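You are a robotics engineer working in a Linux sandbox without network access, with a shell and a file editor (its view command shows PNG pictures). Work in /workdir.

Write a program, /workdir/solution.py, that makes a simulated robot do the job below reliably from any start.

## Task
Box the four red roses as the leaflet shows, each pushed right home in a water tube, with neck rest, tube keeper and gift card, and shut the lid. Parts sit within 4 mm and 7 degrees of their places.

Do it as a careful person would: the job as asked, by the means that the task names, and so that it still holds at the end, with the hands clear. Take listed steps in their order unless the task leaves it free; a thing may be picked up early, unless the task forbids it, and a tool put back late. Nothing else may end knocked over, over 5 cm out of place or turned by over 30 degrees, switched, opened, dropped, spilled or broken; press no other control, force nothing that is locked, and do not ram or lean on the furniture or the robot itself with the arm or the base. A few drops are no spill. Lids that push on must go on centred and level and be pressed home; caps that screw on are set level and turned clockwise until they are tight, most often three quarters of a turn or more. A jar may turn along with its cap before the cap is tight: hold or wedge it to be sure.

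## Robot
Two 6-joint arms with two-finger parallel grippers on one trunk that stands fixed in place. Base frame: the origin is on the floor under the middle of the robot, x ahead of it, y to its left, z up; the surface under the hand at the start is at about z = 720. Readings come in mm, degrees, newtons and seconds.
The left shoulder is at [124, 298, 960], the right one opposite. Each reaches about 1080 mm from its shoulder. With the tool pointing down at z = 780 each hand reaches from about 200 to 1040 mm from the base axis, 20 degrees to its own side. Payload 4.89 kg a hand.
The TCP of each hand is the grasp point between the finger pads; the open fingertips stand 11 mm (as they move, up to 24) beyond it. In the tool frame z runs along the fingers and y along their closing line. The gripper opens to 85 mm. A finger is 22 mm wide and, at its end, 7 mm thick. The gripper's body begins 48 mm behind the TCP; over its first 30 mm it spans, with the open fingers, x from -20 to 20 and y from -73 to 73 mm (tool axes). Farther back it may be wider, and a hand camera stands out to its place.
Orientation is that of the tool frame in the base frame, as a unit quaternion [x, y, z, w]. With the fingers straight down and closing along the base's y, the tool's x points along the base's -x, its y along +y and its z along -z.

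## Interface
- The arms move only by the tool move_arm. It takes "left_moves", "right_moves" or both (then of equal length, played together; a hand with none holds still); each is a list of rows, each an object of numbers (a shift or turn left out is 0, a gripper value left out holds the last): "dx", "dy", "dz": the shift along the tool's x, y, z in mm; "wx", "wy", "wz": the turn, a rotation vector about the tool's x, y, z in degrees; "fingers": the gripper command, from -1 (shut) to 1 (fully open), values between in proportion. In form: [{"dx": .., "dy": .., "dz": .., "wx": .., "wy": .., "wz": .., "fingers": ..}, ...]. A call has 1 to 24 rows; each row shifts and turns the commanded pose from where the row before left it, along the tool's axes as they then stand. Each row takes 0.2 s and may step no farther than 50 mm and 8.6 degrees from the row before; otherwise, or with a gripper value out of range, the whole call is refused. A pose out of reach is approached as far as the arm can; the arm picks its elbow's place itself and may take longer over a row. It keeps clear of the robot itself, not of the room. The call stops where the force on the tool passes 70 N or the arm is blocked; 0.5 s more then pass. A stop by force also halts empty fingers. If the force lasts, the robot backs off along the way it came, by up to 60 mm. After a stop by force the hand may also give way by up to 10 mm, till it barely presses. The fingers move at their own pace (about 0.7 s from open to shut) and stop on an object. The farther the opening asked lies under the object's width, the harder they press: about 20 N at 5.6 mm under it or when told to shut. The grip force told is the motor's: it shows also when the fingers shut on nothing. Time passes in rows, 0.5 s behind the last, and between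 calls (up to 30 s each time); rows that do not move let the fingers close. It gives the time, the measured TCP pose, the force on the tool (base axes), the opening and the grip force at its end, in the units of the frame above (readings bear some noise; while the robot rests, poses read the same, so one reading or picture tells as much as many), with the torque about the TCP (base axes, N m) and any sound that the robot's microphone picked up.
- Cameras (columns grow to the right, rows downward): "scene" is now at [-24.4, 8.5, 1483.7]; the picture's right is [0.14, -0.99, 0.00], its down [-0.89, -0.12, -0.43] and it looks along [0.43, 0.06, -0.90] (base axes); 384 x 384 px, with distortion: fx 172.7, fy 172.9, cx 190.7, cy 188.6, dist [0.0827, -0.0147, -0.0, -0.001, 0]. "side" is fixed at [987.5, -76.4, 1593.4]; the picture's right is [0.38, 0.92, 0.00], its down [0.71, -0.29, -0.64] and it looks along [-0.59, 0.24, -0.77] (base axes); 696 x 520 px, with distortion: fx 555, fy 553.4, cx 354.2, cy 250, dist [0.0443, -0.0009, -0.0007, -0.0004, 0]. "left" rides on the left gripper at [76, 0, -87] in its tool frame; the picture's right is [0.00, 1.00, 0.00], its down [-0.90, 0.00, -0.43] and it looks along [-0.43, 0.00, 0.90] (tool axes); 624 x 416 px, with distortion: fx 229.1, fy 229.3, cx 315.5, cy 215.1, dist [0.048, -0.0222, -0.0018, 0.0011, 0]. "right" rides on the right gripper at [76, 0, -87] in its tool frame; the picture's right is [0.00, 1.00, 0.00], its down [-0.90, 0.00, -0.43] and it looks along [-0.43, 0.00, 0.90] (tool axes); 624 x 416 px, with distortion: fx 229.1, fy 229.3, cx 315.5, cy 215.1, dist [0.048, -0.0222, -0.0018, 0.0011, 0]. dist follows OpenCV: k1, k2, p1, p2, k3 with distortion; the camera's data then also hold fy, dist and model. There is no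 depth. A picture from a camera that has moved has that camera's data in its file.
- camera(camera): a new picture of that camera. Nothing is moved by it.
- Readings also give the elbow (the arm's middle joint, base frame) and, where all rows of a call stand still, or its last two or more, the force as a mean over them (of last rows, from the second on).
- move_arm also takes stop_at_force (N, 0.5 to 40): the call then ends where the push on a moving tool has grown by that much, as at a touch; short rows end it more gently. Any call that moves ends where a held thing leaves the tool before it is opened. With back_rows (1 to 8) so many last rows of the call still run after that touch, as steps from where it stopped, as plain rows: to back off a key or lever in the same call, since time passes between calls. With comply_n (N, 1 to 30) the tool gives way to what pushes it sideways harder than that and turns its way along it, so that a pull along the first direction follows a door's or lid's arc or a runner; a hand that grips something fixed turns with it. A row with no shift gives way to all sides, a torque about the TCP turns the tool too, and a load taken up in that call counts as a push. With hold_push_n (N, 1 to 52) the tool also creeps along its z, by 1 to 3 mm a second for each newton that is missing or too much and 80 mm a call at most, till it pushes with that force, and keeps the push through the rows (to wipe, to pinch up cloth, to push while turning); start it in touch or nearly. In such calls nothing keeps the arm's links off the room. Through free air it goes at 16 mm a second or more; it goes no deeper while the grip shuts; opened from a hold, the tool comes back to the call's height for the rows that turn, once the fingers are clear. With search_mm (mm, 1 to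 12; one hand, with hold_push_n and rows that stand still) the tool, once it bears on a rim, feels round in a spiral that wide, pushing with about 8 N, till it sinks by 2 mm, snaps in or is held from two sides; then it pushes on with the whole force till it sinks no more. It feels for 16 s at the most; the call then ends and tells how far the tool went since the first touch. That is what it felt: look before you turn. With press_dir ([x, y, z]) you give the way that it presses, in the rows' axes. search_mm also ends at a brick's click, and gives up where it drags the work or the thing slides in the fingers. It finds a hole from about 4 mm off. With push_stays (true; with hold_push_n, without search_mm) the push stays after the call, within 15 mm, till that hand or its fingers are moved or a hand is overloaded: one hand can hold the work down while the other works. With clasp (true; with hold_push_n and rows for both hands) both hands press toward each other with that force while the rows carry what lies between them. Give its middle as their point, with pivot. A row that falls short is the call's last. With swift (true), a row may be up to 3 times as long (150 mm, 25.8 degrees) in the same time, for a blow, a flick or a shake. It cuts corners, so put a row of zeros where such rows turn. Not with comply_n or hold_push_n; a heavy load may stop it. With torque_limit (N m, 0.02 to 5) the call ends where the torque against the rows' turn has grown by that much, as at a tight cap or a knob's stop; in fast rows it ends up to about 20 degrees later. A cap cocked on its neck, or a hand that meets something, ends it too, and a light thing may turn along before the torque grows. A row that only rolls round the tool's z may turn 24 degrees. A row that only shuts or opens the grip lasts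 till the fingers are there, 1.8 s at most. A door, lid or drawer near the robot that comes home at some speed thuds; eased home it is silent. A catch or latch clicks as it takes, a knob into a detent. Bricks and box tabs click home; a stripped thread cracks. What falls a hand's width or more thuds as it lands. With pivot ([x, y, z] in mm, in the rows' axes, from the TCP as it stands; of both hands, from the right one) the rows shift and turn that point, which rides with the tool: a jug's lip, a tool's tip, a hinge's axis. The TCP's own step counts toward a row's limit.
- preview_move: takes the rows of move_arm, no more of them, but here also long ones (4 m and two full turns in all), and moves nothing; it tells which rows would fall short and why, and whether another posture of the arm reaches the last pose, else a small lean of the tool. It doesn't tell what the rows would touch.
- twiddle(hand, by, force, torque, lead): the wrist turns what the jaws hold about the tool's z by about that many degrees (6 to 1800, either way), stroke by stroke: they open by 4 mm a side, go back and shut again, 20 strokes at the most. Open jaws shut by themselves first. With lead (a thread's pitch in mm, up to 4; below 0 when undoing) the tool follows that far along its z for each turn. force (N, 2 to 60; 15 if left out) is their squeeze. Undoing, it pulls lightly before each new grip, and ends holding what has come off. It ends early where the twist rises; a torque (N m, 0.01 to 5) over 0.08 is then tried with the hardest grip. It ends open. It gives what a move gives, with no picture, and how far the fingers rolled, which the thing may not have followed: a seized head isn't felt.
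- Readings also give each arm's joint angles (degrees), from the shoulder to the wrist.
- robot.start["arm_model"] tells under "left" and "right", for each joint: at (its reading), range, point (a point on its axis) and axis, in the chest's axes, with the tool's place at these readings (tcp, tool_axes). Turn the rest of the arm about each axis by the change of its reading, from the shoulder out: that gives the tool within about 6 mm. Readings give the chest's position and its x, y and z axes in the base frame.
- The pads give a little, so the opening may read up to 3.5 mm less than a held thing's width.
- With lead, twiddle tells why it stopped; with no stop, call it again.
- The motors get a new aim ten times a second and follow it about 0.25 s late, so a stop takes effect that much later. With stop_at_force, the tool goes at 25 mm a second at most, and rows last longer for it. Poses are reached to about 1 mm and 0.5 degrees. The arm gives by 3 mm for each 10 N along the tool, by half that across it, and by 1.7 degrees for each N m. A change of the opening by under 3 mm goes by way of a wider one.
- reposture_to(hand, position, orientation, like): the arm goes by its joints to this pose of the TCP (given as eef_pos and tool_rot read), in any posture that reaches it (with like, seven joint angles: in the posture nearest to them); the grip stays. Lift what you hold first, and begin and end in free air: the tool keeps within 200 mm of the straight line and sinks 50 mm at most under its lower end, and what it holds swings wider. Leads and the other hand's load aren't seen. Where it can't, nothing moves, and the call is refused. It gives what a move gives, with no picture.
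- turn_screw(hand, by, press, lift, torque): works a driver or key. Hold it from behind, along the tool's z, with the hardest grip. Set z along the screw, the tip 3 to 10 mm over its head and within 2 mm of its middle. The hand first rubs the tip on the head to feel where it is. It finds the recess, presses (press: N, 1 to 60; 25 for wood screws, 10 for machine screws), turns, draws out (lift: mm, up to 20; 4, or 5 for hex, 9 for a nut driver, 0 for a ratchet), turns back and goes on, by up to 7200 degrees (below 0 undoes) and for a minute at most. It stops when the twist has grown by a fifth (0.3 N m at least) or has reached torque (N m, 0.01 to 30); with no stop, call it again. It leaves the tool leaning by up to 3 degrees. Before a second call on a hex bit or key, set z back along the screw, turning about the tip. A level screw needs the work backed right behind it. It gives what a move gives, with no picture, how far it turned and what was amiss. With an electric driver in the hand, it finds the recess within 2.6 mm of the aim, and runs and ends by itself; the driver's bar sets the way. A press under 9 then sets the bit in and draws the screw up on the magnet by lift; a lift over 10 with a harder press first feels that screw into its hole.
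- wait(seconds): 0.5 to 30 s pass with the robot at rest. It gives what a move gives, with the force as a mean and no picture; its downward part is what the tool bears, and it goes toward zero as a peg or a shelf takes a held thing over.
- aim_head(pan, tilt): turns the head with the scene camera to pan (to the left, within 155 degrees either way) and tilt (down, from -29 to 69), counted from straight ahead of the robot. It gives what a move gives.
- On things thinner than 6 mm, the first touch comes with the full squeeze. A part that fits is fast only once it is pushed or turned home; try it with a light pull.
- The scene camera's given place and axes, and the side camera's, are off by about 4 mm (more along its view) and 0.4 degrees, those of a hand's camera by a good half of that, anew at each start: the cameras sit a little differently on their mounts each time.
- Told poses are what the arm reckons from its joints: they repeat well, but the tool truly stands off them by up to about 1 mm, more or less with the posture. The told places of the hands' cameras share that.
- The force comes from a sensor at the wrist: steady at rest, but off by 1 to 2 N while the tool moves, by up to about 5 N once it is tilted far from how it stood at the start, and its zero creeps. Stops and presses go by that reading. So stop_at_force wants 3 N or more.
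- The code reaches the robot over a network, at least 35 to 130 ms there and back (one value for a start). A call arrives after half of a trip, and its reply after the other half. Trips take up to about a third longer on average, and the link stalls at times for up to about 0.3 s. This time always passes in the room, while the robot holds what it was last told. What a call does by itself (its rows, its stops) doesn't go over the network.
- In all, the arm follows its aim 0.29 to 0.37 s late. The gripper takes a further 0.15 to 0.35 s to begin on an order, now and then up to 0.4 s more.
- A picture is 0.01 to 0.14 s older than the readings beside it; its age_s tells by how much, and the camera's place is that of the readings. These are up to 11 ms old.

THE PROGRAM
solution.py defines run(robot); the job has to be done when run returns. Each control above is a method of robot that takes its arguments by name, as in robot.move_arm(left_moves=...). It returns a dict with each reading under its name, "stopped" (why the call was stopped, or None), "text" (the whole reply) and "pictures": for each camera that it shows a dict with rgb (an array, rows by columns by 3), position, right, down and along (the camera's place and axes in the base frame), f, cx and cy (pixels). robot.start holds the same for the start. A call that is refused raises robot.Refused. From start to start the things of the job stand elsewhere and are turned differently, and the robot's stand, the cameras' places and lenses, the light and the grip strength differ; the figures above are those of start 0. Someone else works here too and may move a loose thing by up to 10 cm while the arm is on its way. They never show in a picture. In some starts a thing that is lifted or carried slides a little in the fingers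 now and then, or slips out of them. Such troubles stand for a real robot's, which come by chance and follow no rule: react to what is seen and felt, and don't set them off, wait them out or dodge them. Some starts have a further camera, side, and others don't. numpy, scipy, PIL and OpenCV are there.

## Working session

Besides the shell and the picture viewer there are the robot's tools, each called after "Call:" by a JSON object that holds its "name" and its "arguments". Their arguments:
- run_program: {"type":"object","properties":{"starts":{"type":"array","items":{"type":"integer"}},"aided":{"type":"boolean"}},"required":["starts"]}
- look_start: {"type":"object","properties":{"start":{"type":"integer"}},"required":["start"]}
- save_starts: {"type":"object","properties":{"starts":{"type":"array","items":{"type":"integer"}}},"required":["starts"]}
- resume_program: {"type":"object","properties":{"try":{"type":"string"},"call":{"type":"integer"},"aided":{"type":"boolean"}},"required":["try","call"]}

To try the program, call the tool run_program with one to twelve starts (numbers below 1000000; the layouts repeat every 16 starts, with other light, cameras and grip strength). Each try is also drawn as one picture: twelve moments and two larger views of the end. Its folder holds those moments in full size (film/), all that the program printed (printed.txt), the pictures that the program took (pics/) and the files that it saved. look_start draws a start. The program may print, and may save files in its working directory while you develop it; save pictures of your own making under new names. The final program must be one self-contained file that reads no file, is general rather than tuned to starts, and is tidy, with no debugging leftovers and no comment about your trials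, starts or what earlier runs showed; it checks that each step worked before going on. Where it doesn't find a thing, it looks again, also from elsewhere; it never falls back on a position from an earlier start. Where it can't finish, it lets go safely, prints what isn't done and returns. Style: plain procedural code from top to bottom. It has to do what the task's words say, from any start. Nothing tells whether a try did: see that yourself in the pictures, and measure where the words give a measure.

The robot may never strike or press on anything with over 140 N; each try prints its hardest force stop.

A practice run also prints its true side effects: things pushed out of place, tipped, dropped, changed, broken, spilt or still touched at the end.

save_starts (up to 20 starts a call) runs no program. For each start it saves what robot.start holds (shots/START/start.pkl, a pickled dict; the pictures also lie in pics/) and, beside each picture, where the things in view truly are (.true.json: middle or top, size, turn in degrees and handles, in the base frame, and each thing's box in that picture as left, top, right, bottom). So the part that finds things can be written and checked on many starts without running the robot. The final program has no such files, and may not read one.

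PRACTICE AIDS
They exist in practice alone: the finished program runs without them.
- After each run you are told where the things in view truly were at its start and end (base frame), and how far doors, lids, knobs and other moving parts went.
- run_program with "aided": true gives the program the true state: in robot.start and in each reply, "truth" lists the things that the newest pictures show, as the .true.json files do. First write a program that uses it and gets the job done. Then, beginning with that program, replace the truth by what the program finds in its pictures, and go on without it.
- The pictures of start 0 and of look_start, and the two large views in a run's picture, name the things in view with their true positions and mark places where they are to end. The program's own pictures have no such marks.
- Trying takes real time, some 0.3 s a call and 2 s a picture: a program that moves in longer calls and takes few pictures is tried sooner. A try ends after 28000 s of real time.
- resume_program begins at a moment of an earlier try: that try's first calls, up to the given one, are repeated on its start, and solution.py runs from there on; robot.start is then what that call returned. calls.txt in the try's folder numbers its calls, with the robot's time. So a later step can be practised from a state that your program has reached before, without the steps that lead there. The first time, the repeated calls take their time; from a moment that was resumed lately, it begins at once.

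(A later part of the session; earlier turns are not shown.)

Call:
{"name": "run_program", "arguments": {"starts": [4,5,7,9,10,11,12,13,14,15,17,18], "aided": true}}

```text
start 4: the program ran to its end; ended at 412 s after 305 calls; force stops 5, the hardest at 70 N; side effects: none; picture: runs/014_start4/film.png
truly, at the start (base frame, mm): long rose box middle [516.0, -84.0, 752.0], turned -93.0 degrees; neck rest middle [337.0, 3.0, 745.0], turned -94.0 degrees; tube keeper middle [373.0, 0.0, 753.0], turned -94.0 degrees; gift card middle [326.0, -205.0, 753.0], turned -85.0 degrees; water tube middle [287.0, 156.0, 766.0], turned -85.0 degrees; water tube middle [333.0, 160.0, 766.0], turned -85.0 degrees; water tube middle [379.0, 165.0, 766.0], turned -85.0 degrees; water tube middle [425.0, 169.0, 766.0], turned -85.0 degrees; long red rose middle [432.0, -314.0, 733.0], turned 0.0 degrees; short red rose middle [397.0, -357.0, 734.0], turned 0.0 degrees; long red rose middle [432.0, -400.0, 733.0], turned 0.0 degrees; short red rose middle [397.0, -443.0, 734.0], turned 0.0 degrees; rose box lid middle [634.0, -90.0, 863.0], turned to 112.0 degrees (shut 0.0, open 112.0); rose box leaflet middle [732.0, -185.0, 853.0], turned -90.0 degrees; satin reel middle [918.0, 65.0, 733.0], turned -180.0 degrees; satin reel middle [918.0, -25.0, 733.0], turned -180.0 degrees
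truly, at the end (base frame, mm): long rose box middle [516.0, -84.0, 752.0], turned -93.0 degrees; neck rest middle [515.0, -96.0, 743.0], turned 177.0 degrees; tube keeper middle [523.0, 61.0, 751.0], turned 177.0 degrees; gift card middle [407.0, -92.0, 732.0], turned -93.0 degrees; water tube middle [575.0, 52.0, 750.0], turned 177.0 degrees; water tube middle [540.0, 54.0, 752.0], turned 177.0 degrees; water tube middle [378.0, 164.0, 766.0], turned -84.0 degrees; water tube middle [473.0, 58.0, 752.0], turned 177.0 degrees; long red rose middle [465.0, -83.0, 750.0], turned 176.0 degrees; short red rose middle [296.0, -410.0, 732.0], turned 82.0 degrees; long red rose middle [532.0, -87.0, 750.0], turned 21.0 degrees; short red rose middle [570.0, -53.0, 750.0], turned -3.0 degrees; rose box lid middle [515.0, -84.0, 786.0], turned to -0.0 degrees (shut 0.0, open 112.0); slotted block middle [355.0, 1.0, 729.0], turned -95.0 degrees; card holder middle [329.0, -204.0, 728.0], turned -85.0 degrees; tube rack middle [355.0, 162.0, 738.0], turned -84.0 degrees
truly, parts that move: rose box lid turns from 0 (shut) to 112 (open) degrees: 112 at the start, -0 to 112 on the way, -0 at the end

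start 5: the program ran to its end; ended at 416 s after 293 calls; force stops 0; side effects: none; picture: runs/014_start5/film.png
truly, at the start (base frame, mm): long rose box middle [401.0, 111.0, 752.0], turned -90.0 degrees; neck rest middle [235.0, 224.0, 745.0], turned -87.0 degrees; tube keeper middle [271.0, 225.0, 753.0], turned -87.0 degrees; gift card middle [241.0, -31.0, 753.0], turned -97.0 degrees; water tube middle [328.0, 352.0, 766.0], turned -88.0 degrees; water tube middle [374.0, 354.0, 766.0], turned -88.0 degrees; water tube middle [420.0, 355.0, 766.0], turned -88.0 degrees; water tube middle [466.0, 357.0, 766.0], turned -88.0 degrees; long red rose middle [382.0, -114.0, 733.0], turned 0.0 degrees; short red rose middle [347.0, -157.0, 734.0], turned 0.0 degrees; long red rose middle [382.0, -200.0, 733.0], turned 0.0 degrees; short red rose middle [347.0, -243.0, 734.0], turned 0.0 degrees; rose box leaflet middle [616.0, 180.0, 853.0], turned -91.0 degrees; rose box lid middle [518.0, 112.0, 863.0], turned to 112.0 degrees (shut 0.0, open 112.0); tube rack middle [397.0, 355.0, 738.0], turned -88.0 degrees; satin reel middle [880.0, 355.0, 733.0], turned 180.0 degrees
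truly, at the end (base frame, mm): long rose box middle [401.0, 111.0, 752.0], turned -90.0 degrees; neck rest middle [401.0, 99.0, 743.0], turned -180.0 degrees; tube keeper middle [401.0, 257.0, 751.0], turned 180.0 degrees; gift card middle [323.0, 154.0, 751.0], turned -90.0 degrees; water tube middle [452.0, 249.0, 750.0], turned -180.0 degrees; water tube middle [419.0, 252.0, 752.0], turned -180.0 degrees; water tube middle [384.0, 251.0, 750.0], turned -180.0 degrees; water tube middle [351.0, 250.0, 752.0], turned -180.0 degrees; long red rose middle [350.0, 109.0, 750.0], turned 176.0 degrees; short red rose middle [384.0, 145.0, 750.0], turned 1.0 degrees; long red rose middle [418.0, 111.0, 750.0], turned 172.0 degrees; short red rose middle [452.0, 144.0, 750.0], turned 0.0 degrees; rose box lid middle [400.0, 111.0, 786.0], turned to -0.0 degrees (shut 0.0, open 112.0); slotted block middle [253.0, 224.0, 729.0], turned -87.0 degrees; card holder middle [244.0, -32.0, 728.0], turned -97.0 degrees; tube rack middle [390.0, 350.0, 738.0], turned -88.0 degrees
truly, parts that move: rose box lid turns from 0 (shut) to 112 (open) degrees: 112 at the start, -0 to 112 on the way, -0 at the end

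start 7: the program ran to its end; ended at 396 s after 274 calls; force stops 0; side effects: none; picture: runs/014_start7/film.png
truly, at the start (base frame, mm): long rose box middle [461.0, 58.0, 752.0], turned -90.0 degrees; neck rest middle [273.0, 115.0, 745.0], turned -95.0 degrees; tube keeper middle [308.0, 112.0, 753.0], turned -95.0 degrees; gift card middle [303.0, -31.0, 753.0], turned -105.0 degrees; water tube middle [361.0, 304.0, 766.0], turned -85.0 degrees; water tube middle [407.0, 307.0, 766.0], turned -85.0 degrees; water tube middle [453.0, 311.0, 766.0], turned -85.0 degrees; water tube middle [499.0, 314.0, 766.0], turned -85.0 degrees; long red rose middle [382.0, -164.0, 733.0], turned 0.0 degrees; short red rose middle [347.0, -207.0, 734.0], turned 0.0 degrees; long red rose middle [382.0, -250.0, 733.0], turned 0.0 degrees; short red rose middle [347.0, -293.0, 734.0], turned 0.0 degrees; satin reel middle [880.0, 305.0, 733.0], turned 180.0 degrees; rose box lid middle [578.0, 59.0, 863.0], turned to 112.0 degrees (shut 0.0, open 112.0); satin reel middle [868.0, 215.0, 733.0], turned 180.0 degrees; rose box leaflet middle [706.0, 70.0, 853.0], turned -86.0 degrees
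truly, at the end (base frame, mm): long rose box middle [460.0, 58.0, 752.0], turned -90.0 degrees; neck rest middle [460.0, 46.0, 743.0], turned 180.0 degrees; tube keeper middle [460.0, 203.0, 751.0], turned -180.0 degrees; gift card middle [381.0, 100.0, 751.0], turned -90.0 degrees; water tube middle [512.0, 197.0, 750.0], turned -180.0 degrees; water tube middle [477.0, 197.0, 752.0], turned -180.0 degrees; water tube middle [442.0, 197.0, 750.0], turned -180.0 degrees; water tube middle [410.0, 198.0, 752.0], turned -180.0 degrees; long red rose middle [409.0, 57.0, 750.0], turned 176.0 degrees; short red rose middle [442.0, 92.0, 750.0], turned 0.0 degrees; long red rose middle [477.0, 56.0, 750.0], turned 16.0 degrees; short red rose middle [512.0, 91.0, 750.0], turned 0.0 degrees; rose box lid middle [459.0, 58.0, 786.0], turned to -0.0 degrees (shut 0.0, open 112.0); slotted block middle [290.0, 114.0, 729.0], turned -95.0 degrees; card holder middle [305.0, -31.0, 728.0], turned -105.0 degrees; tube rack middle [430.0, 308.0, 738.0], turned -85.0 degrees
truly, parts that move: rose box lid turns from 0 (shut) to 112 (open) degrees: 112 at the start, -0 to 112 on the way, -0 at the end

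start 9: the program ran to its end; ended at 376 s after 285 calls; force stops 0; side effects: none; picture: runs/014_start9/film.png
truly, at the start (base frame, mm): long rose box middle [446.0, 21.0, 752.0], turned -94.0 degrees; neck rest middle [252.0, 192.0, 745.0], turned -91.0 degrees; tube keeper middle [288.0, 192.0, 753.0], turned -91.0 degrees; gift card middle [246.0, -77.0, 753.0], turned -108.0 degrees; water tube middle [351.0, 257.0, 766.0], turned -85.0 degrees; water tube middle [397.0, 261.0, 766.0], turned -85.0 degrees; water tube middle [443.0, 265.0, 766.0], turned -85.0 degrees; water tube middle [528.0, 250.0, 758.0], turned -158.0 degrees; long red rose middle [382.0, -214.0, 733.0], turned 0.0 degrees; short red rose middle [347.0, -257.0, 734.0], turned 0.0 degrees; long red rose middle [382.0, -300.0, 733.0], turned 0.0 degrees; short red rose middle [346.0, -343.0, 734.0], turned 0.0 degrees; rose box lid middle [563.0, 12.0, 863.0], turned to 112.0 degrees (shut 0.0, open 112.0); tube rack middle [420.0, 263.0, 738.0], turned -85.0 degrees; rose box leaflet middle [697.0, -58.0, 853.0], turned -87.0 degrees; slotted block middle [270.0, 192.0, 729.0], turned -91.0 degrees
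truly, at the end (base frame, mm): long rose box middle [446.0, 21.0, 752.0], turned -94.0 degrees; neck rest middle [446.0, 8.0, 743.0], turned 176.0 degrees; tube keeper middle [456.0, 166.0, 751.0], turned 176.0 degrees; gift card middle [246.0, -77.0, 753.0], turned -108.0 degrees; water tube middle [508.0, 156.0, 750.0], turned 176.0 degrees; water tube middle [473.0, 160.0, 752.0], turned 177.0 degrees; water tube middle [439.0, 162.0, 750.0], turned 176.0 degrees; water tube middle [406.0, 164.0, 752.0], turned -6.0 degrees; long red rose middle [395.0, 24.0, 750.0], turned 172.0 degrees; short red rose middle [432.0, 56.0, 750.0], turned -3.0 degrees; long red rose middle [464.0, 20.0, 750.0], turned 31.0 degrees; short red rose middle [500.0, 51.0, 750.0], turned -4.0 degrees; rose box lid middle [445.0, 21.0, 786.0], turned to -0.0 degrees (shut 0.0, open 112.0); card holder middle [249.0, -78.0, 728.0], turned -108.0 degrees; slotted block middle [270.0, 192.0, 729.0], turned -91.0 degrees; tube rack middle [420.0, 263.0, 738.0], turned -85.0 degrees
truly, parts that move: rose box lid turns from 0 (shut) to 112 (open) degrees: 112 at the start, -0 to 112 on the way, -0 at the end

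start 10: the program ran to its end; ended at 368 s after 275 calls; force stops 0; side effects: none; picture: runs/014_start10/film.png
truly, at the start (base frame, mm): long rose box middle [571.0, 23.0, 752.0], turned -92.0 degrees; neck rest middle [394.0, 115.0, 745.0], turned -84.0 degrees; tube keeper middle [429.0, 119.0, 753.0], turned -84.0 degrees; gift card middle [314.0, -95.0, 753.0], turned -87.0 degrees; water tube middle [431.0, 257.0, 766.0], turned -83.0 degrees; water tube middle [477.0, 263.0, 766.0], turned -83.0 degrees; water tube middle [522.0, 268.0, 766.0], turned -83.0 degrees; water tube middle [568.0, 274.0, 766.0], turned -83.0 degrees; long red rose middle [482.0, -214.0, 733.0], turned 0.0 degrees; short red rose middle [447.0, -257.0, 734.0], turned 0.0 degrees; long red rose middle [482.0, -300.0, 733.0], turned 0.0 degrees; short red rose middle [446.0, -343.0, 734.0], turned 0.0 degrees; rose box lid middle [688.0, 18.0, 863.0], turned to 112.0 degrees (shut 0.0, open 112.0); tube rack middle [499.0, 266.0, 738.0], turned -83.0 degrees; slotted block middle [411.0, 117.0, 729.0], turned -84.0 degrees; rose box leaflet middle [796.0, 10.0, 853.0], turned -96.0 degrees
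truly, at the end (base frame, mm): long rose box middle [570.0, 22.0, 752.0], turned -92.0 degrees; neck rest middle [410.0, 118.0, 741.0], turned -84.0 degrees; tube keeper middle [575.0, 168.0, 751.0], turned 178.0 degrees; gift card middle [314.0, -95.0, 753.0], turned -87.0 degrees; water tube middle [626.0, 160.0, 750.0], turned 180.0 degrees; water tube middle [593.0, 163.0, 750.0], turned 178.0 degrees; water tube middle [558.0, 162.0, 750.0], turned 178.0 degrees; water tube middle [524.0, 164.0, 750.0], turned 177.0 degrees; long red rose middle [516.0, 24.0, 749.0], turned 86.0 degrees; short red rose middle [553.0, 57.0, 749.0], turned 87.0 degrees; long red rose middle [587.0, 23.0, 749.0], turned 88.0 degrees; short red rose middle [625.0, 55.0, 749.0], turned 88.0 degrees; rose box lid middle [569.0, 23.0, 786.0], turned to -0.0 degrees (shut 0.0, open 112.0); slotted block middle [415.0, 117.0, 729.0], turned -84.0 degrees; card holder middle [317.0, -95.0, 728.0], turned -87.0 degrees; tube rack middle [499.0, 265.0, 738.0], turned -83.0 degrees
truly, parts that move: rose box lid turns from 0 (shut) to 112 (open) degrees: 112 at the start, -0 to 112 on the way, -0 at the end

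start 11: the program ran to its end; ended at 377 s after 280 calls; force stops 0; side effects: none; picture: runs/014_start11/film.png
truly, at the start (base frame, mm): long rose box middle [510.0, 18.0, 752.0], turned -90.0 degrees; neck rest middle [337.0, 132.0, 745.0], turned -96.0 degrees; tube keeper middle [373.0, 128.0, 753.0], turned -96.0 degrees; gift card middle [339.0, -116.0, 753.0], turned -117.0 degrees; water tube middle [426.0, 265.0, 766.0], turned -94.0 degrees; water tube middle [472.0, 262.0, 766.0], turned -94.0 degrees; water tube middle [518.0, 259.0, 766.0], turned -94.0 degrees; water tube middle [563.0, 255.0, 766.0], turned -94.0 degrees; long red rose middle [482.0, -214.0, 733.0], turned 0.0 degrees; short red rose middle [447.0, -257.0, 734.0], turned 0.0 degrees; long red rose middle [482.0, -300.0, 733.0], turned 0.0 degrees; short red rose middle [446.0, -343.0, 734.0], turned 0.0 degrees; rose box lid middle [627.0, 18.0, 863.0], turned to 112.0 degrees (shut 0.0, open 112.0); rose box leaflet middle [754.0, 73.0, 853.0], turned -86.0 degrees; tube rack middle [495.0, 260.0, 738.0], turned -94.0 degrees; card holder middle [342.0, -118.0, 728.0], turned -117.0 degrees
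truly, at the end (base frame, mm): long rose box middle [458.0, 20.0, 752.0], turned -91.0 degrees; neck rest middle [458.0, 8.0, 743.0], turned 179.0 degrees; tube keeper middle [460.0, 160.0, 787.0], turned -179.0 degrees; gift card middle [381.0, 65.0, 751.0], turned -91.0 degrees; water tube middle [425.0, 265.0, 766.0], turned -103.0 degrees; water tube middle [479.0, 159.0, 754.0], turned 179.0 degrees; water tube middle [445.0, 160.0, 750.0], turned 179.0 degrees; water tube middle [411.0, 159.0, 751.0], turned 180.0 degrees; long red rose middle [408.0, 19.0, 750.0], turned 178.0 degrees; short red rose middle [442.0, 54.0, 750.0], turned 174.0 degrees; long red rose middle [475.0, 18.0, 750.0], turned 88.0 degrees; short red rose middle [510.0, 61.0, 749.0], turned -2.0 degrees; rose box lid middle [524.0, 19.0, 867.0], turned to 76.2 degrees (shut 0.0, open 112.0); rose box leaflet middle [754.0, 73.0, 853.0], turned -86.0 degrees; slotted block middle [343.0, 130.0, 729.0], turned -91.0 degrees; card holder middle [341.0, -117.0, 728.0], turned -117.0 degrees
truly, parts that move: rose box lid turns from 0 (shut) to 112 (open) degrees: 112 at the start, 75.6 to 112 on the way, 76.2 at the end

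start 12: the program ran to its end; ended at 371 s after 253 calls; force stops 0; side effects: none; picture: runs/014_start12/film.png
truly, at the start (base frame, mm): long rose box middle [405.0, 67.0, 752.0], turned -94.0 degrees; neck rest middle [208.0, 168.0, 745.0], turned -94.0 degrees; tube keeper middle [243.0, 165.0, 753.0], turned -94.0 degrees; gift card middle [243.0, -12.0, 753.0], turned -122.0 degrees; water tube middle [299.0, 307.0, 766.0], turned -89.0 degrees; water tube middle [345.0, 308.0, 766.0], turned -89.0 degrees; water tube middle [391.0, 309.0, 766.0], turned -89.0 degrees; water tube middle [437.0, 309.0, 766.0], turned -89.0 degrees; long red rose middle [382.0, -164.0, 733.0], turned 0.0 degrees; short red rose middle [347.0, -207.0, 734.0], turned 0.0 degrees; long red rose middle [382.0, -250.0, 733.0], turned 0.0 degrees; short red rose middle [347.0, -293.0, 734.0], turned 0.0 degrees; rose box lid middle [522.0, 59.0, 863.0], turned to 112.0 degrees (shut 0.0, open 112.0); rose box leaflet middle [705.0, 74.0, 853.0], turned -95.0 degrees; tube rack middle [368.0, 308.0, 738.0], turned -89.0 degrees; satin reel middle [868.0, 125.0, 733.0], turned 180.0 degrees
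truly, at the end (base frame, mm): long rose box middle [404.0, 67.0, 752.0], turned -94.0 degrees; neck rest middle [403.0, 56.0, 743.0], turned 176.0 degrees; tube keeper middle [415.0, 212.0, 751.0], turned 176.0 degrees; gift card middle [329.0, 115.0, 751.0], turned -94.0 degrees; water tube middle [465.0, 203.0, 750.0], turned 176.0 degrees; water tube middle [432.0, 204.0, 752.0], turned 176.0 degrees; water tube middle [397.0, 208.0, 750.0], turned 176.0 degrees; water tube middle [364.0, 210.0, 752.0], turned 176.0 degrees; long red rose middle [353.0, 70.0, 750.0], turned 173.0 degrees; short red rose middle [390.0, 103.0, 750.0], turned -2.0 degrees; long red rose middle [422.0, 64.0, 750.0], turned 11.0 degrees; short red rose middle [458.0, 97.0, 750.0], turned -4.0 degrees; rose box lid middle [403.0, 67.0, 786.0], turned to -0.0 degrees (shut 0.0, open 112.0); card holder middle [246.0, -14.0, 728.0], turned -122.0 degrees; slotted block middle [225.0, 166.0, 729.0], turned -94.0 degrees; tube rack middle [368.0, 308.0, 738.0], turned -89.0 degrees
truly, parts that move: rose box lid turns from 0 (shut) to 112 (open) degrees: 112 at the start, 0 to 112 on the way, -0 at the end

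start 13: the program ran to its end; ended at 402 s after 281 calls; force stops 0; side effects: none; picture: runs/014_start13/film.png
truly, at the start (base frame, mm): long rose box middle [421.0, -31.0, 752.0], turned -87.0 degrees; neck rest middle [251.0, 66.0, 745.0], turned -93.0 degrees; tube keeper middle [287.0, 64.0, 753.0], turned -93.0 degrees; gift card middle [246.0, -168.0, 753.0], turned -112.0 degrees; water tube middle [372.0, 229.0, 766.0], turned -95.0 degrees; water tube middle [418.0, 225.0, 766.0], turned -95.0 degrees; water tube middle [464.0, 221.0, 766.0], turned -95.0 degrees; water tube middle [510.0, 217.0, 766.0], turned -95.0 degrees; long red rose middle [332.0, -264.0, 733.0], turned 0.0 degrees; short red rose middle [297.0, -307.0, 734.0], turned 0.0 degrees; long red rose middle [332.0, -350.0, 733.0], turned 0.0 degrees; short red rose middle [297.0, -393.0, 734.0], turned 0.0 degrees; rose box lid middle [538.0, -24.0, 863.0], turned to 112.0 degrees (shut 0.0, open 112.0); tube rack middle [441.0, 223.0, 738.0], turned -95.0 degrees; rose box leaflet middle [652.0, -132.0, 853.0], turned -86.0 degrees; slotted block middle [269.0, 65.0, 729.0], turned -93.0 degrees
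truly, at the end (base frame, mm): long rose box middle [420.0, -31.0, 752.0], turned -87.0 degrees; neck rest middle [421.0, -43.0, 743.0], turned -177.0 degrees; tube keeper middle [413.0, 115.0, 751.0], turned -177.0 degrees; gift card middle [340.0, 7.0, 751.0], turned -87.0 degrees; water tube middle [463.0, 111.0, 750.0], turned -176.0 degrees; water tube middle [431.0, 109.0, 752.0], turned -176.0 degrees; water tube middle [396.0, 108.0, 750.0], turned -177.0 degrees; water tube middle [363.0, 105.0, 752.0], turned -176.0 degrees; long red rose middle [371.0, -35.0, 750.0], turned -180.0 degrees; short red rose middle [401.0, 2.0, 750.0], turned 170.0 degrees; long red rose middle [438.0, -31.0, 750.0], turned 33.0 degrees; short red rose middle [470.0, 6.0, 750.0], turned 4.0 degrees; rose box lid middle [419.0, -31.0, 786.0], turned to -0.0 degrees (shut 0.0, open 112.0); slotted block middle [269.0, 65.0, 729.0], turned -93.0 degrees; card holder middle [248.0, -168.0, 728.0], turned -112.0 degrees; tube rack middle [442.0, 223.0, 738.0], turned -95.0 degrees
truly, parts that move: rose box lid turns from 0 (shut) to 112 (open) degrees: 112 at the start, -0 to 112 on the way, -0 at the end

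start 14: the program ran to its end; ended at 362 s after 266 calls; force stops 0; side effects: none; picture: runs/014_start14/film.png
truly, at the start (base frame, mm): long rose box middle [477.0, -23.0, 752.0], turned -91.0 degrees; neck rest middle [266.0, 17.0, 745.0], turned -94.0 degrees; tube keeper middle [302.0, 15.0, 753.0], turned -94.0 degrees; gift card middle [335.0, -131.0, 753.0], turned -83.0 degrees; water tube middle [330.0, 232.0, 758.0], turned 166.0 degrees; water tube middle [442.0, 219.0, 766.0], turned -92.0 degrees; water tube middle [488.0, 218.0, 766.0], turned -92.0 degrees; water tube middle [533.0, 217.0, 766.0], turned -92.0 degrees; long red rose middle [432.0, -264.0, 733.0], turned 0.0 degrees; short red rose middle [397.0, -307.0, 734.0], turned 0.0 degrees; long red rose middle [432.0, -350.0, 733.0], turned 0.0 degrees; short red rose middle [396.0, -393.0, 734.0], turned 0.0 degrees; rose box lid middle [595.0, -25.0, 863.0], turned to 112.0 degrees (shut 0.0, open 112.0); tube rack middle [465.0, 219.0, 738.0], turned -92.0 degrees; rose box leaflet middle [748.0, -93.0, 853.0], turned -95.0 degrees; card holder middle [338.0, -130.0, 728.0], turned -83.0 degrees
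truly, at the end (base frame, mm): long rose box middle [476.0, -23.0, 752.0], turned -91.0 degrees; neck rest middle [476.0, -35.0, 743.0], turned 179.0 degrees; tube keeper middle [479.0, 122.0, 751.0], turned 179.0 degrees; gift card middle [398.0, 22.0, 751.0], turned -91.0 degrees; water tube middle [530.0, 115.0, 750.0], turned -1.0 degrees; water tube middle [496.0, 116.0, 752.0], turned 179.0 degrees; water tube middle [462.0, 119.0, 750.0], turned 179.0 degrees; water tube middle [428.0, 118.0, 752.0], turned 179.0 degrees; long red rose middle [424.0, -22.0, 750.0], turned 175.0 degrees; short red rose middle [460.0, 13.0, 750.0], turned -1.0 degrees; long red rose middle [492.0, -25.0, 750.0], turned 16.0 degrees; short red rose middle [527.0, 9.0, 750.0], turned -1.0 degrees; rose box lid middle [475.0, -23.0, 786.0], turned to -0.0 degrees (shut 0.0, open 112.0); slotted block middle [284.0, 16.0, 729.0], turned -94.0 degrees; card holder middle [338.0, -130.0, 728.0], turned -83.0 degrees; tube rack middle [463.0, 218.0, 738.0], turned -92.0 degrees
truly, parts that move: rose box lid turns from 0 (shut) to 112 (open) degrees: 112 at the start, 0 to 112 on the way, -0 at the end

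start 15: the program ran to its end; ended at 385 s after 294 calls; force stops 0; side effects: none; picture: runs/014_start15/film.png
truly, at the start (base frame, mm): long rose box middle [514.0, 27.0, 752.0], turned -91.0 degrees; neck rest middle [337.0, 168.0, 745.0], turned -68.0 degrees; tube keeper middle [371.0, 181.0, 753.0], turned -68.0 degrees; gift card middle [312.0, -94.0, 753.0], turned -97.0 degrees; water tube middle [467.0, 280.0, 766.0], turned -91.0 degrees; water tube middle [513.0, 279.0, 766.0], turned -91.0 degrees; water tube middle [559.0, 278.0, 766.0], turned -91.0 degrees; water tube middle [605.0, 278.0, 766.0], turned -91.0 degrees; long red rose middle [482.0, -214.0, 733.0], turned 0.0 degrees; short red rose middle [447.0, -257.0, 734.0], turned 0.0 degrees; long red rose middle [482.0, -300.0, 733.0], turned 0.0 degrees; short red rose middle [446.0, -343.0, 734.0], turned 0.0 degrees; rose box lid middle [632.0, 25.0, 863.0], turned to 112.0 degrees (shut 0.0, open 112.0); tube rack middle [536.0, 279.0, 738.0], turned -91.0 degrees; rose box leaflet middle [783.0, -60.0, 853.0], turned -90.0 degrees; satin reel middle [980.0, 255.0, 733.0], turned 180.0 degrees
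truly, at the end (base frame, mm): long rose box middle [514.0, 27.0, 752.0], turned -91.0 degrees; neck rest middle [513.0, 15.0, 743.0], turned 179.0 degrees; tube keeper middle [517.0, 172.0, 751.0], turned 179.0 degrees; gift card middle [312.0, -94.0, 753.0], turned -97.0 degrees; water tube middle [568.0, 165.0, 750.0], turned 179.0 degrees; water tube middle [533.0, 168.0, 752.0], turned 180.0 degrees; water tube middle [500.0, 166.0, 750.0], turned 179.0 degrees; water tube middle [466.0, 166.0, 752.0], turned 179.0 degrees; long red rose middle [463.0, 26.0, 750.0], turned 176.0 degrees; short red rose middle [498.0, 61.0, 750.0], turned 175.0 degrees; long red rose middle [531.0, 27.0, 750.0], turned 174.0 degrees; short red rose middle [566.0, 59.0, 750.0], turned -1.0 degrees; rose box lid middle [513.0, 27.0, 786.0], turned to -0.0 degrees (shut 0.0, open 112.0); card holder middle [316.0, -94.0, 728.0], turned -97.0 degrees; slotted block middle [354.0, 175.0, 729.0], turned -68.0 degrees; tube rack middle [533.0, 277.0, 738.0], turned -91.0 degrees
truly, parts that move: rose box lid turns from 0 (shut) to 112 (open) degrees: 112 at the start, -0 to 112 on the way, -0 at the end

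start 17: the program ran to its end; ended at 367 s after 254 calls; force stops 0; side effects: none; picture: runs/014_start17/film.png
truly, at the start (base frame, mm): long rose box middle [374.0, -19.0, 752.0], turned -91.0 degrees; neck rest middle [205.0, 29.0, 745.0], turned -78.0 degrees; tube keeper middle [240.0, 37.0, 753.0], turned -78.0 degrees; gift card middle [225.0, -107.0, 753.0], turned -112.0 degrees; water tube middle [257.0, 213.0, 766.0], turned -85.0 degrees; water tube middle [303.0, 217.0, 766.0], turned -85.0 degrees; water tube middle [349.0, 221.0, 766.0], turned -85.0 degrees; water tube middle [395.0, 225.0, 766.0], turned -85.0 degrees; long red rose middle [332.0, -264.0, 733.0], turned 0.0 degrees; short red rose middle [297.0, -307.0, 734.0], turned 0.0 degrees; long red rose middle [332.0, -350.0, 733.0], turned 0.0 degrees; short red rose middle [297.0, -393.0, 734.0], turned 0.0 degrees; rose box lid middle [491.0, -21.0, 863.0], turned to 112.0 degrees (shut 0.0, open 112.0); rose box leaflet middle [627.0, -139.0, 853.0], turned -88.0 degrees; tube rack middle [326.0, 219.0, 738.0], turned -85.0 degrees; satin reel middle [818.0, 115.0, 733.0], turned -180.0 degrees
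truly, at the end (base frame, mm): long rose box middle [373.0, -19.0, 752.0], turned -91.0 degrees; neck rest middle [373.0, -32.0, 743.0], turned 179.0 degrees; tube keeper middle [377.0, 126.0, 751.0], turned 179.0 degrees; gift card middle [296.0, 25.0, 751.0], turned -91.0 degrees; water tube middle [428.0, 120.0, 750.0], turned 179.0 degrees; water tube middle [394.0, 119.0, 752.0], turned 179.0 degrees; water tube middle [358.0, 121.0, 750.0], turned 179.0 degrees; water tube middle [326.0, 121.0, 752.0], turned 179.0 degrees; long red rose middle [323.0, -20.0, 750.0], turned 175.0 degrees; short red rose middle [357.0, 15.0, 750.0], turned -1.0 degrees; long red rose middle [391.0, -21.0, 750.0], turned 22.0 degrees; short red rose middle [426.0, 14.0, 750.0], turned -1.0 degrees; rose box lid middle [372.0, -19.0, 786.0], turned to -0.0 degrees (shut 0.0, open 112.0); slotted block middle [223.0, 33.0, 729.0], turned -78.0 degrees; card holder middle [228.0, -108.0, 728.0], turned -112.0 degrees; tube rack middle [326.0, 219.0, 738.0], turned -85.0 degrees
truly, parts that move: rose box lid turns from 0 (shut) to 112 (open) degrees: 112 at the start, -0 to 112 on the way, -0 at the end

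start 18: the program ran to its end; ended at 389 s after 273 calls; force stops 0; side effects: none; picture: runs/014_start18/film.png
truly, at the start (base frame, mm): long rose box middle [528.0, 11.0, 752.0], turned -88.0 degrees; neck rest middle [324.0, 166.0, 745.0], turned -101.0 degrees; tube keeper middle [359.0, 159.0, 753.0], turned -101.0 degrees; gift card middle [318.0, -49.0, 753.0], turned -96.0 degrees; water tube middle [443.0, 270.0, 766.0], turned -98.0 degrees; water tube middle [488.0, 264.0, 766.0], turned -98.0 degrees; water tube middle [534.0, 257.0, 766.0], turned -98.0 degrees; water tube middle [580.0, 251.0, 766.0], turned -98.0 degrees; long red rose middle [482.0, -214.0, 733.0], turned 0.0 degrees; short red rose middle [447.0, -257.0, 734.0], turned 0.0 degrees; long red rose middle [482.0, -300.0, 733.0], turned 0.0 degrees; short red rose middle [446.0, -343.0, 734.0], turned 0.0 degrees; rose box lid middle [646.0, 15.0, 863.0], turned to 112.0 degrees (shut 0.0, open 112.0); tube rack middle [511.0, 260.0, 738.0], turned -98.0 degrees; rose box leaflet middle [793.0, -121.0, 853.0], turned -92.0 degrees; card holder middle [321.0, -50.0, 728.0], turned -96.0 degrees
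truly, at the end (base frame, mm): long rose box middle [523.0, 11.0, 752.0], turned -87.0 degrees; neck rest middle [524.0, -1.0, 743.0], turned -177.0 degrees; tube keeper middle [516.0, 155.0, 751.0], turned -177.0 degrees; gift card middle [443.0, 51.0, 751.0], turned -88.0 degrees; water tube middle [568.0, 152.0, 750.0], turned -178.0 degrees; water tube middle [534.0, 150.0, 752.0], turned -177.0 degrees; water tube middle [499.0, 148.0, 750.0], turned -177.0 degrees; water tube middle [467.0, 145.0, 752.0], turned -177.0 degrees; long red rose middle [474.0, 4.0, 750.0], turned 167.0 degrees; short red rose middle [504.0, 43.0, 750.0], turned 4.0 degrees; long red rose middle [540.0, 9.0, 750.0], turned 44.0 degrees; short red rose middle [573.0, 46.0, 750.0], turned 2.0 degrees; rose box lid middle [522.0, 11.0, 786.0], turned to -0.0 degrees (shut 0.0, open 112.0); card holder middle [321.0, -50.0, 728.0], turned -96.0 degrees; slotted block middle [341.0, 163.0, 729.0], turned -101.0 degrees; tube rack middle [511.0, 260.0, 738.0], turned -98.0 degrees
truly, parts that move: rose box lid turns from 0 (shut) to 112 (open) degrees: 112 at the start, -0 to 112 on the way, -0 at the end
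```

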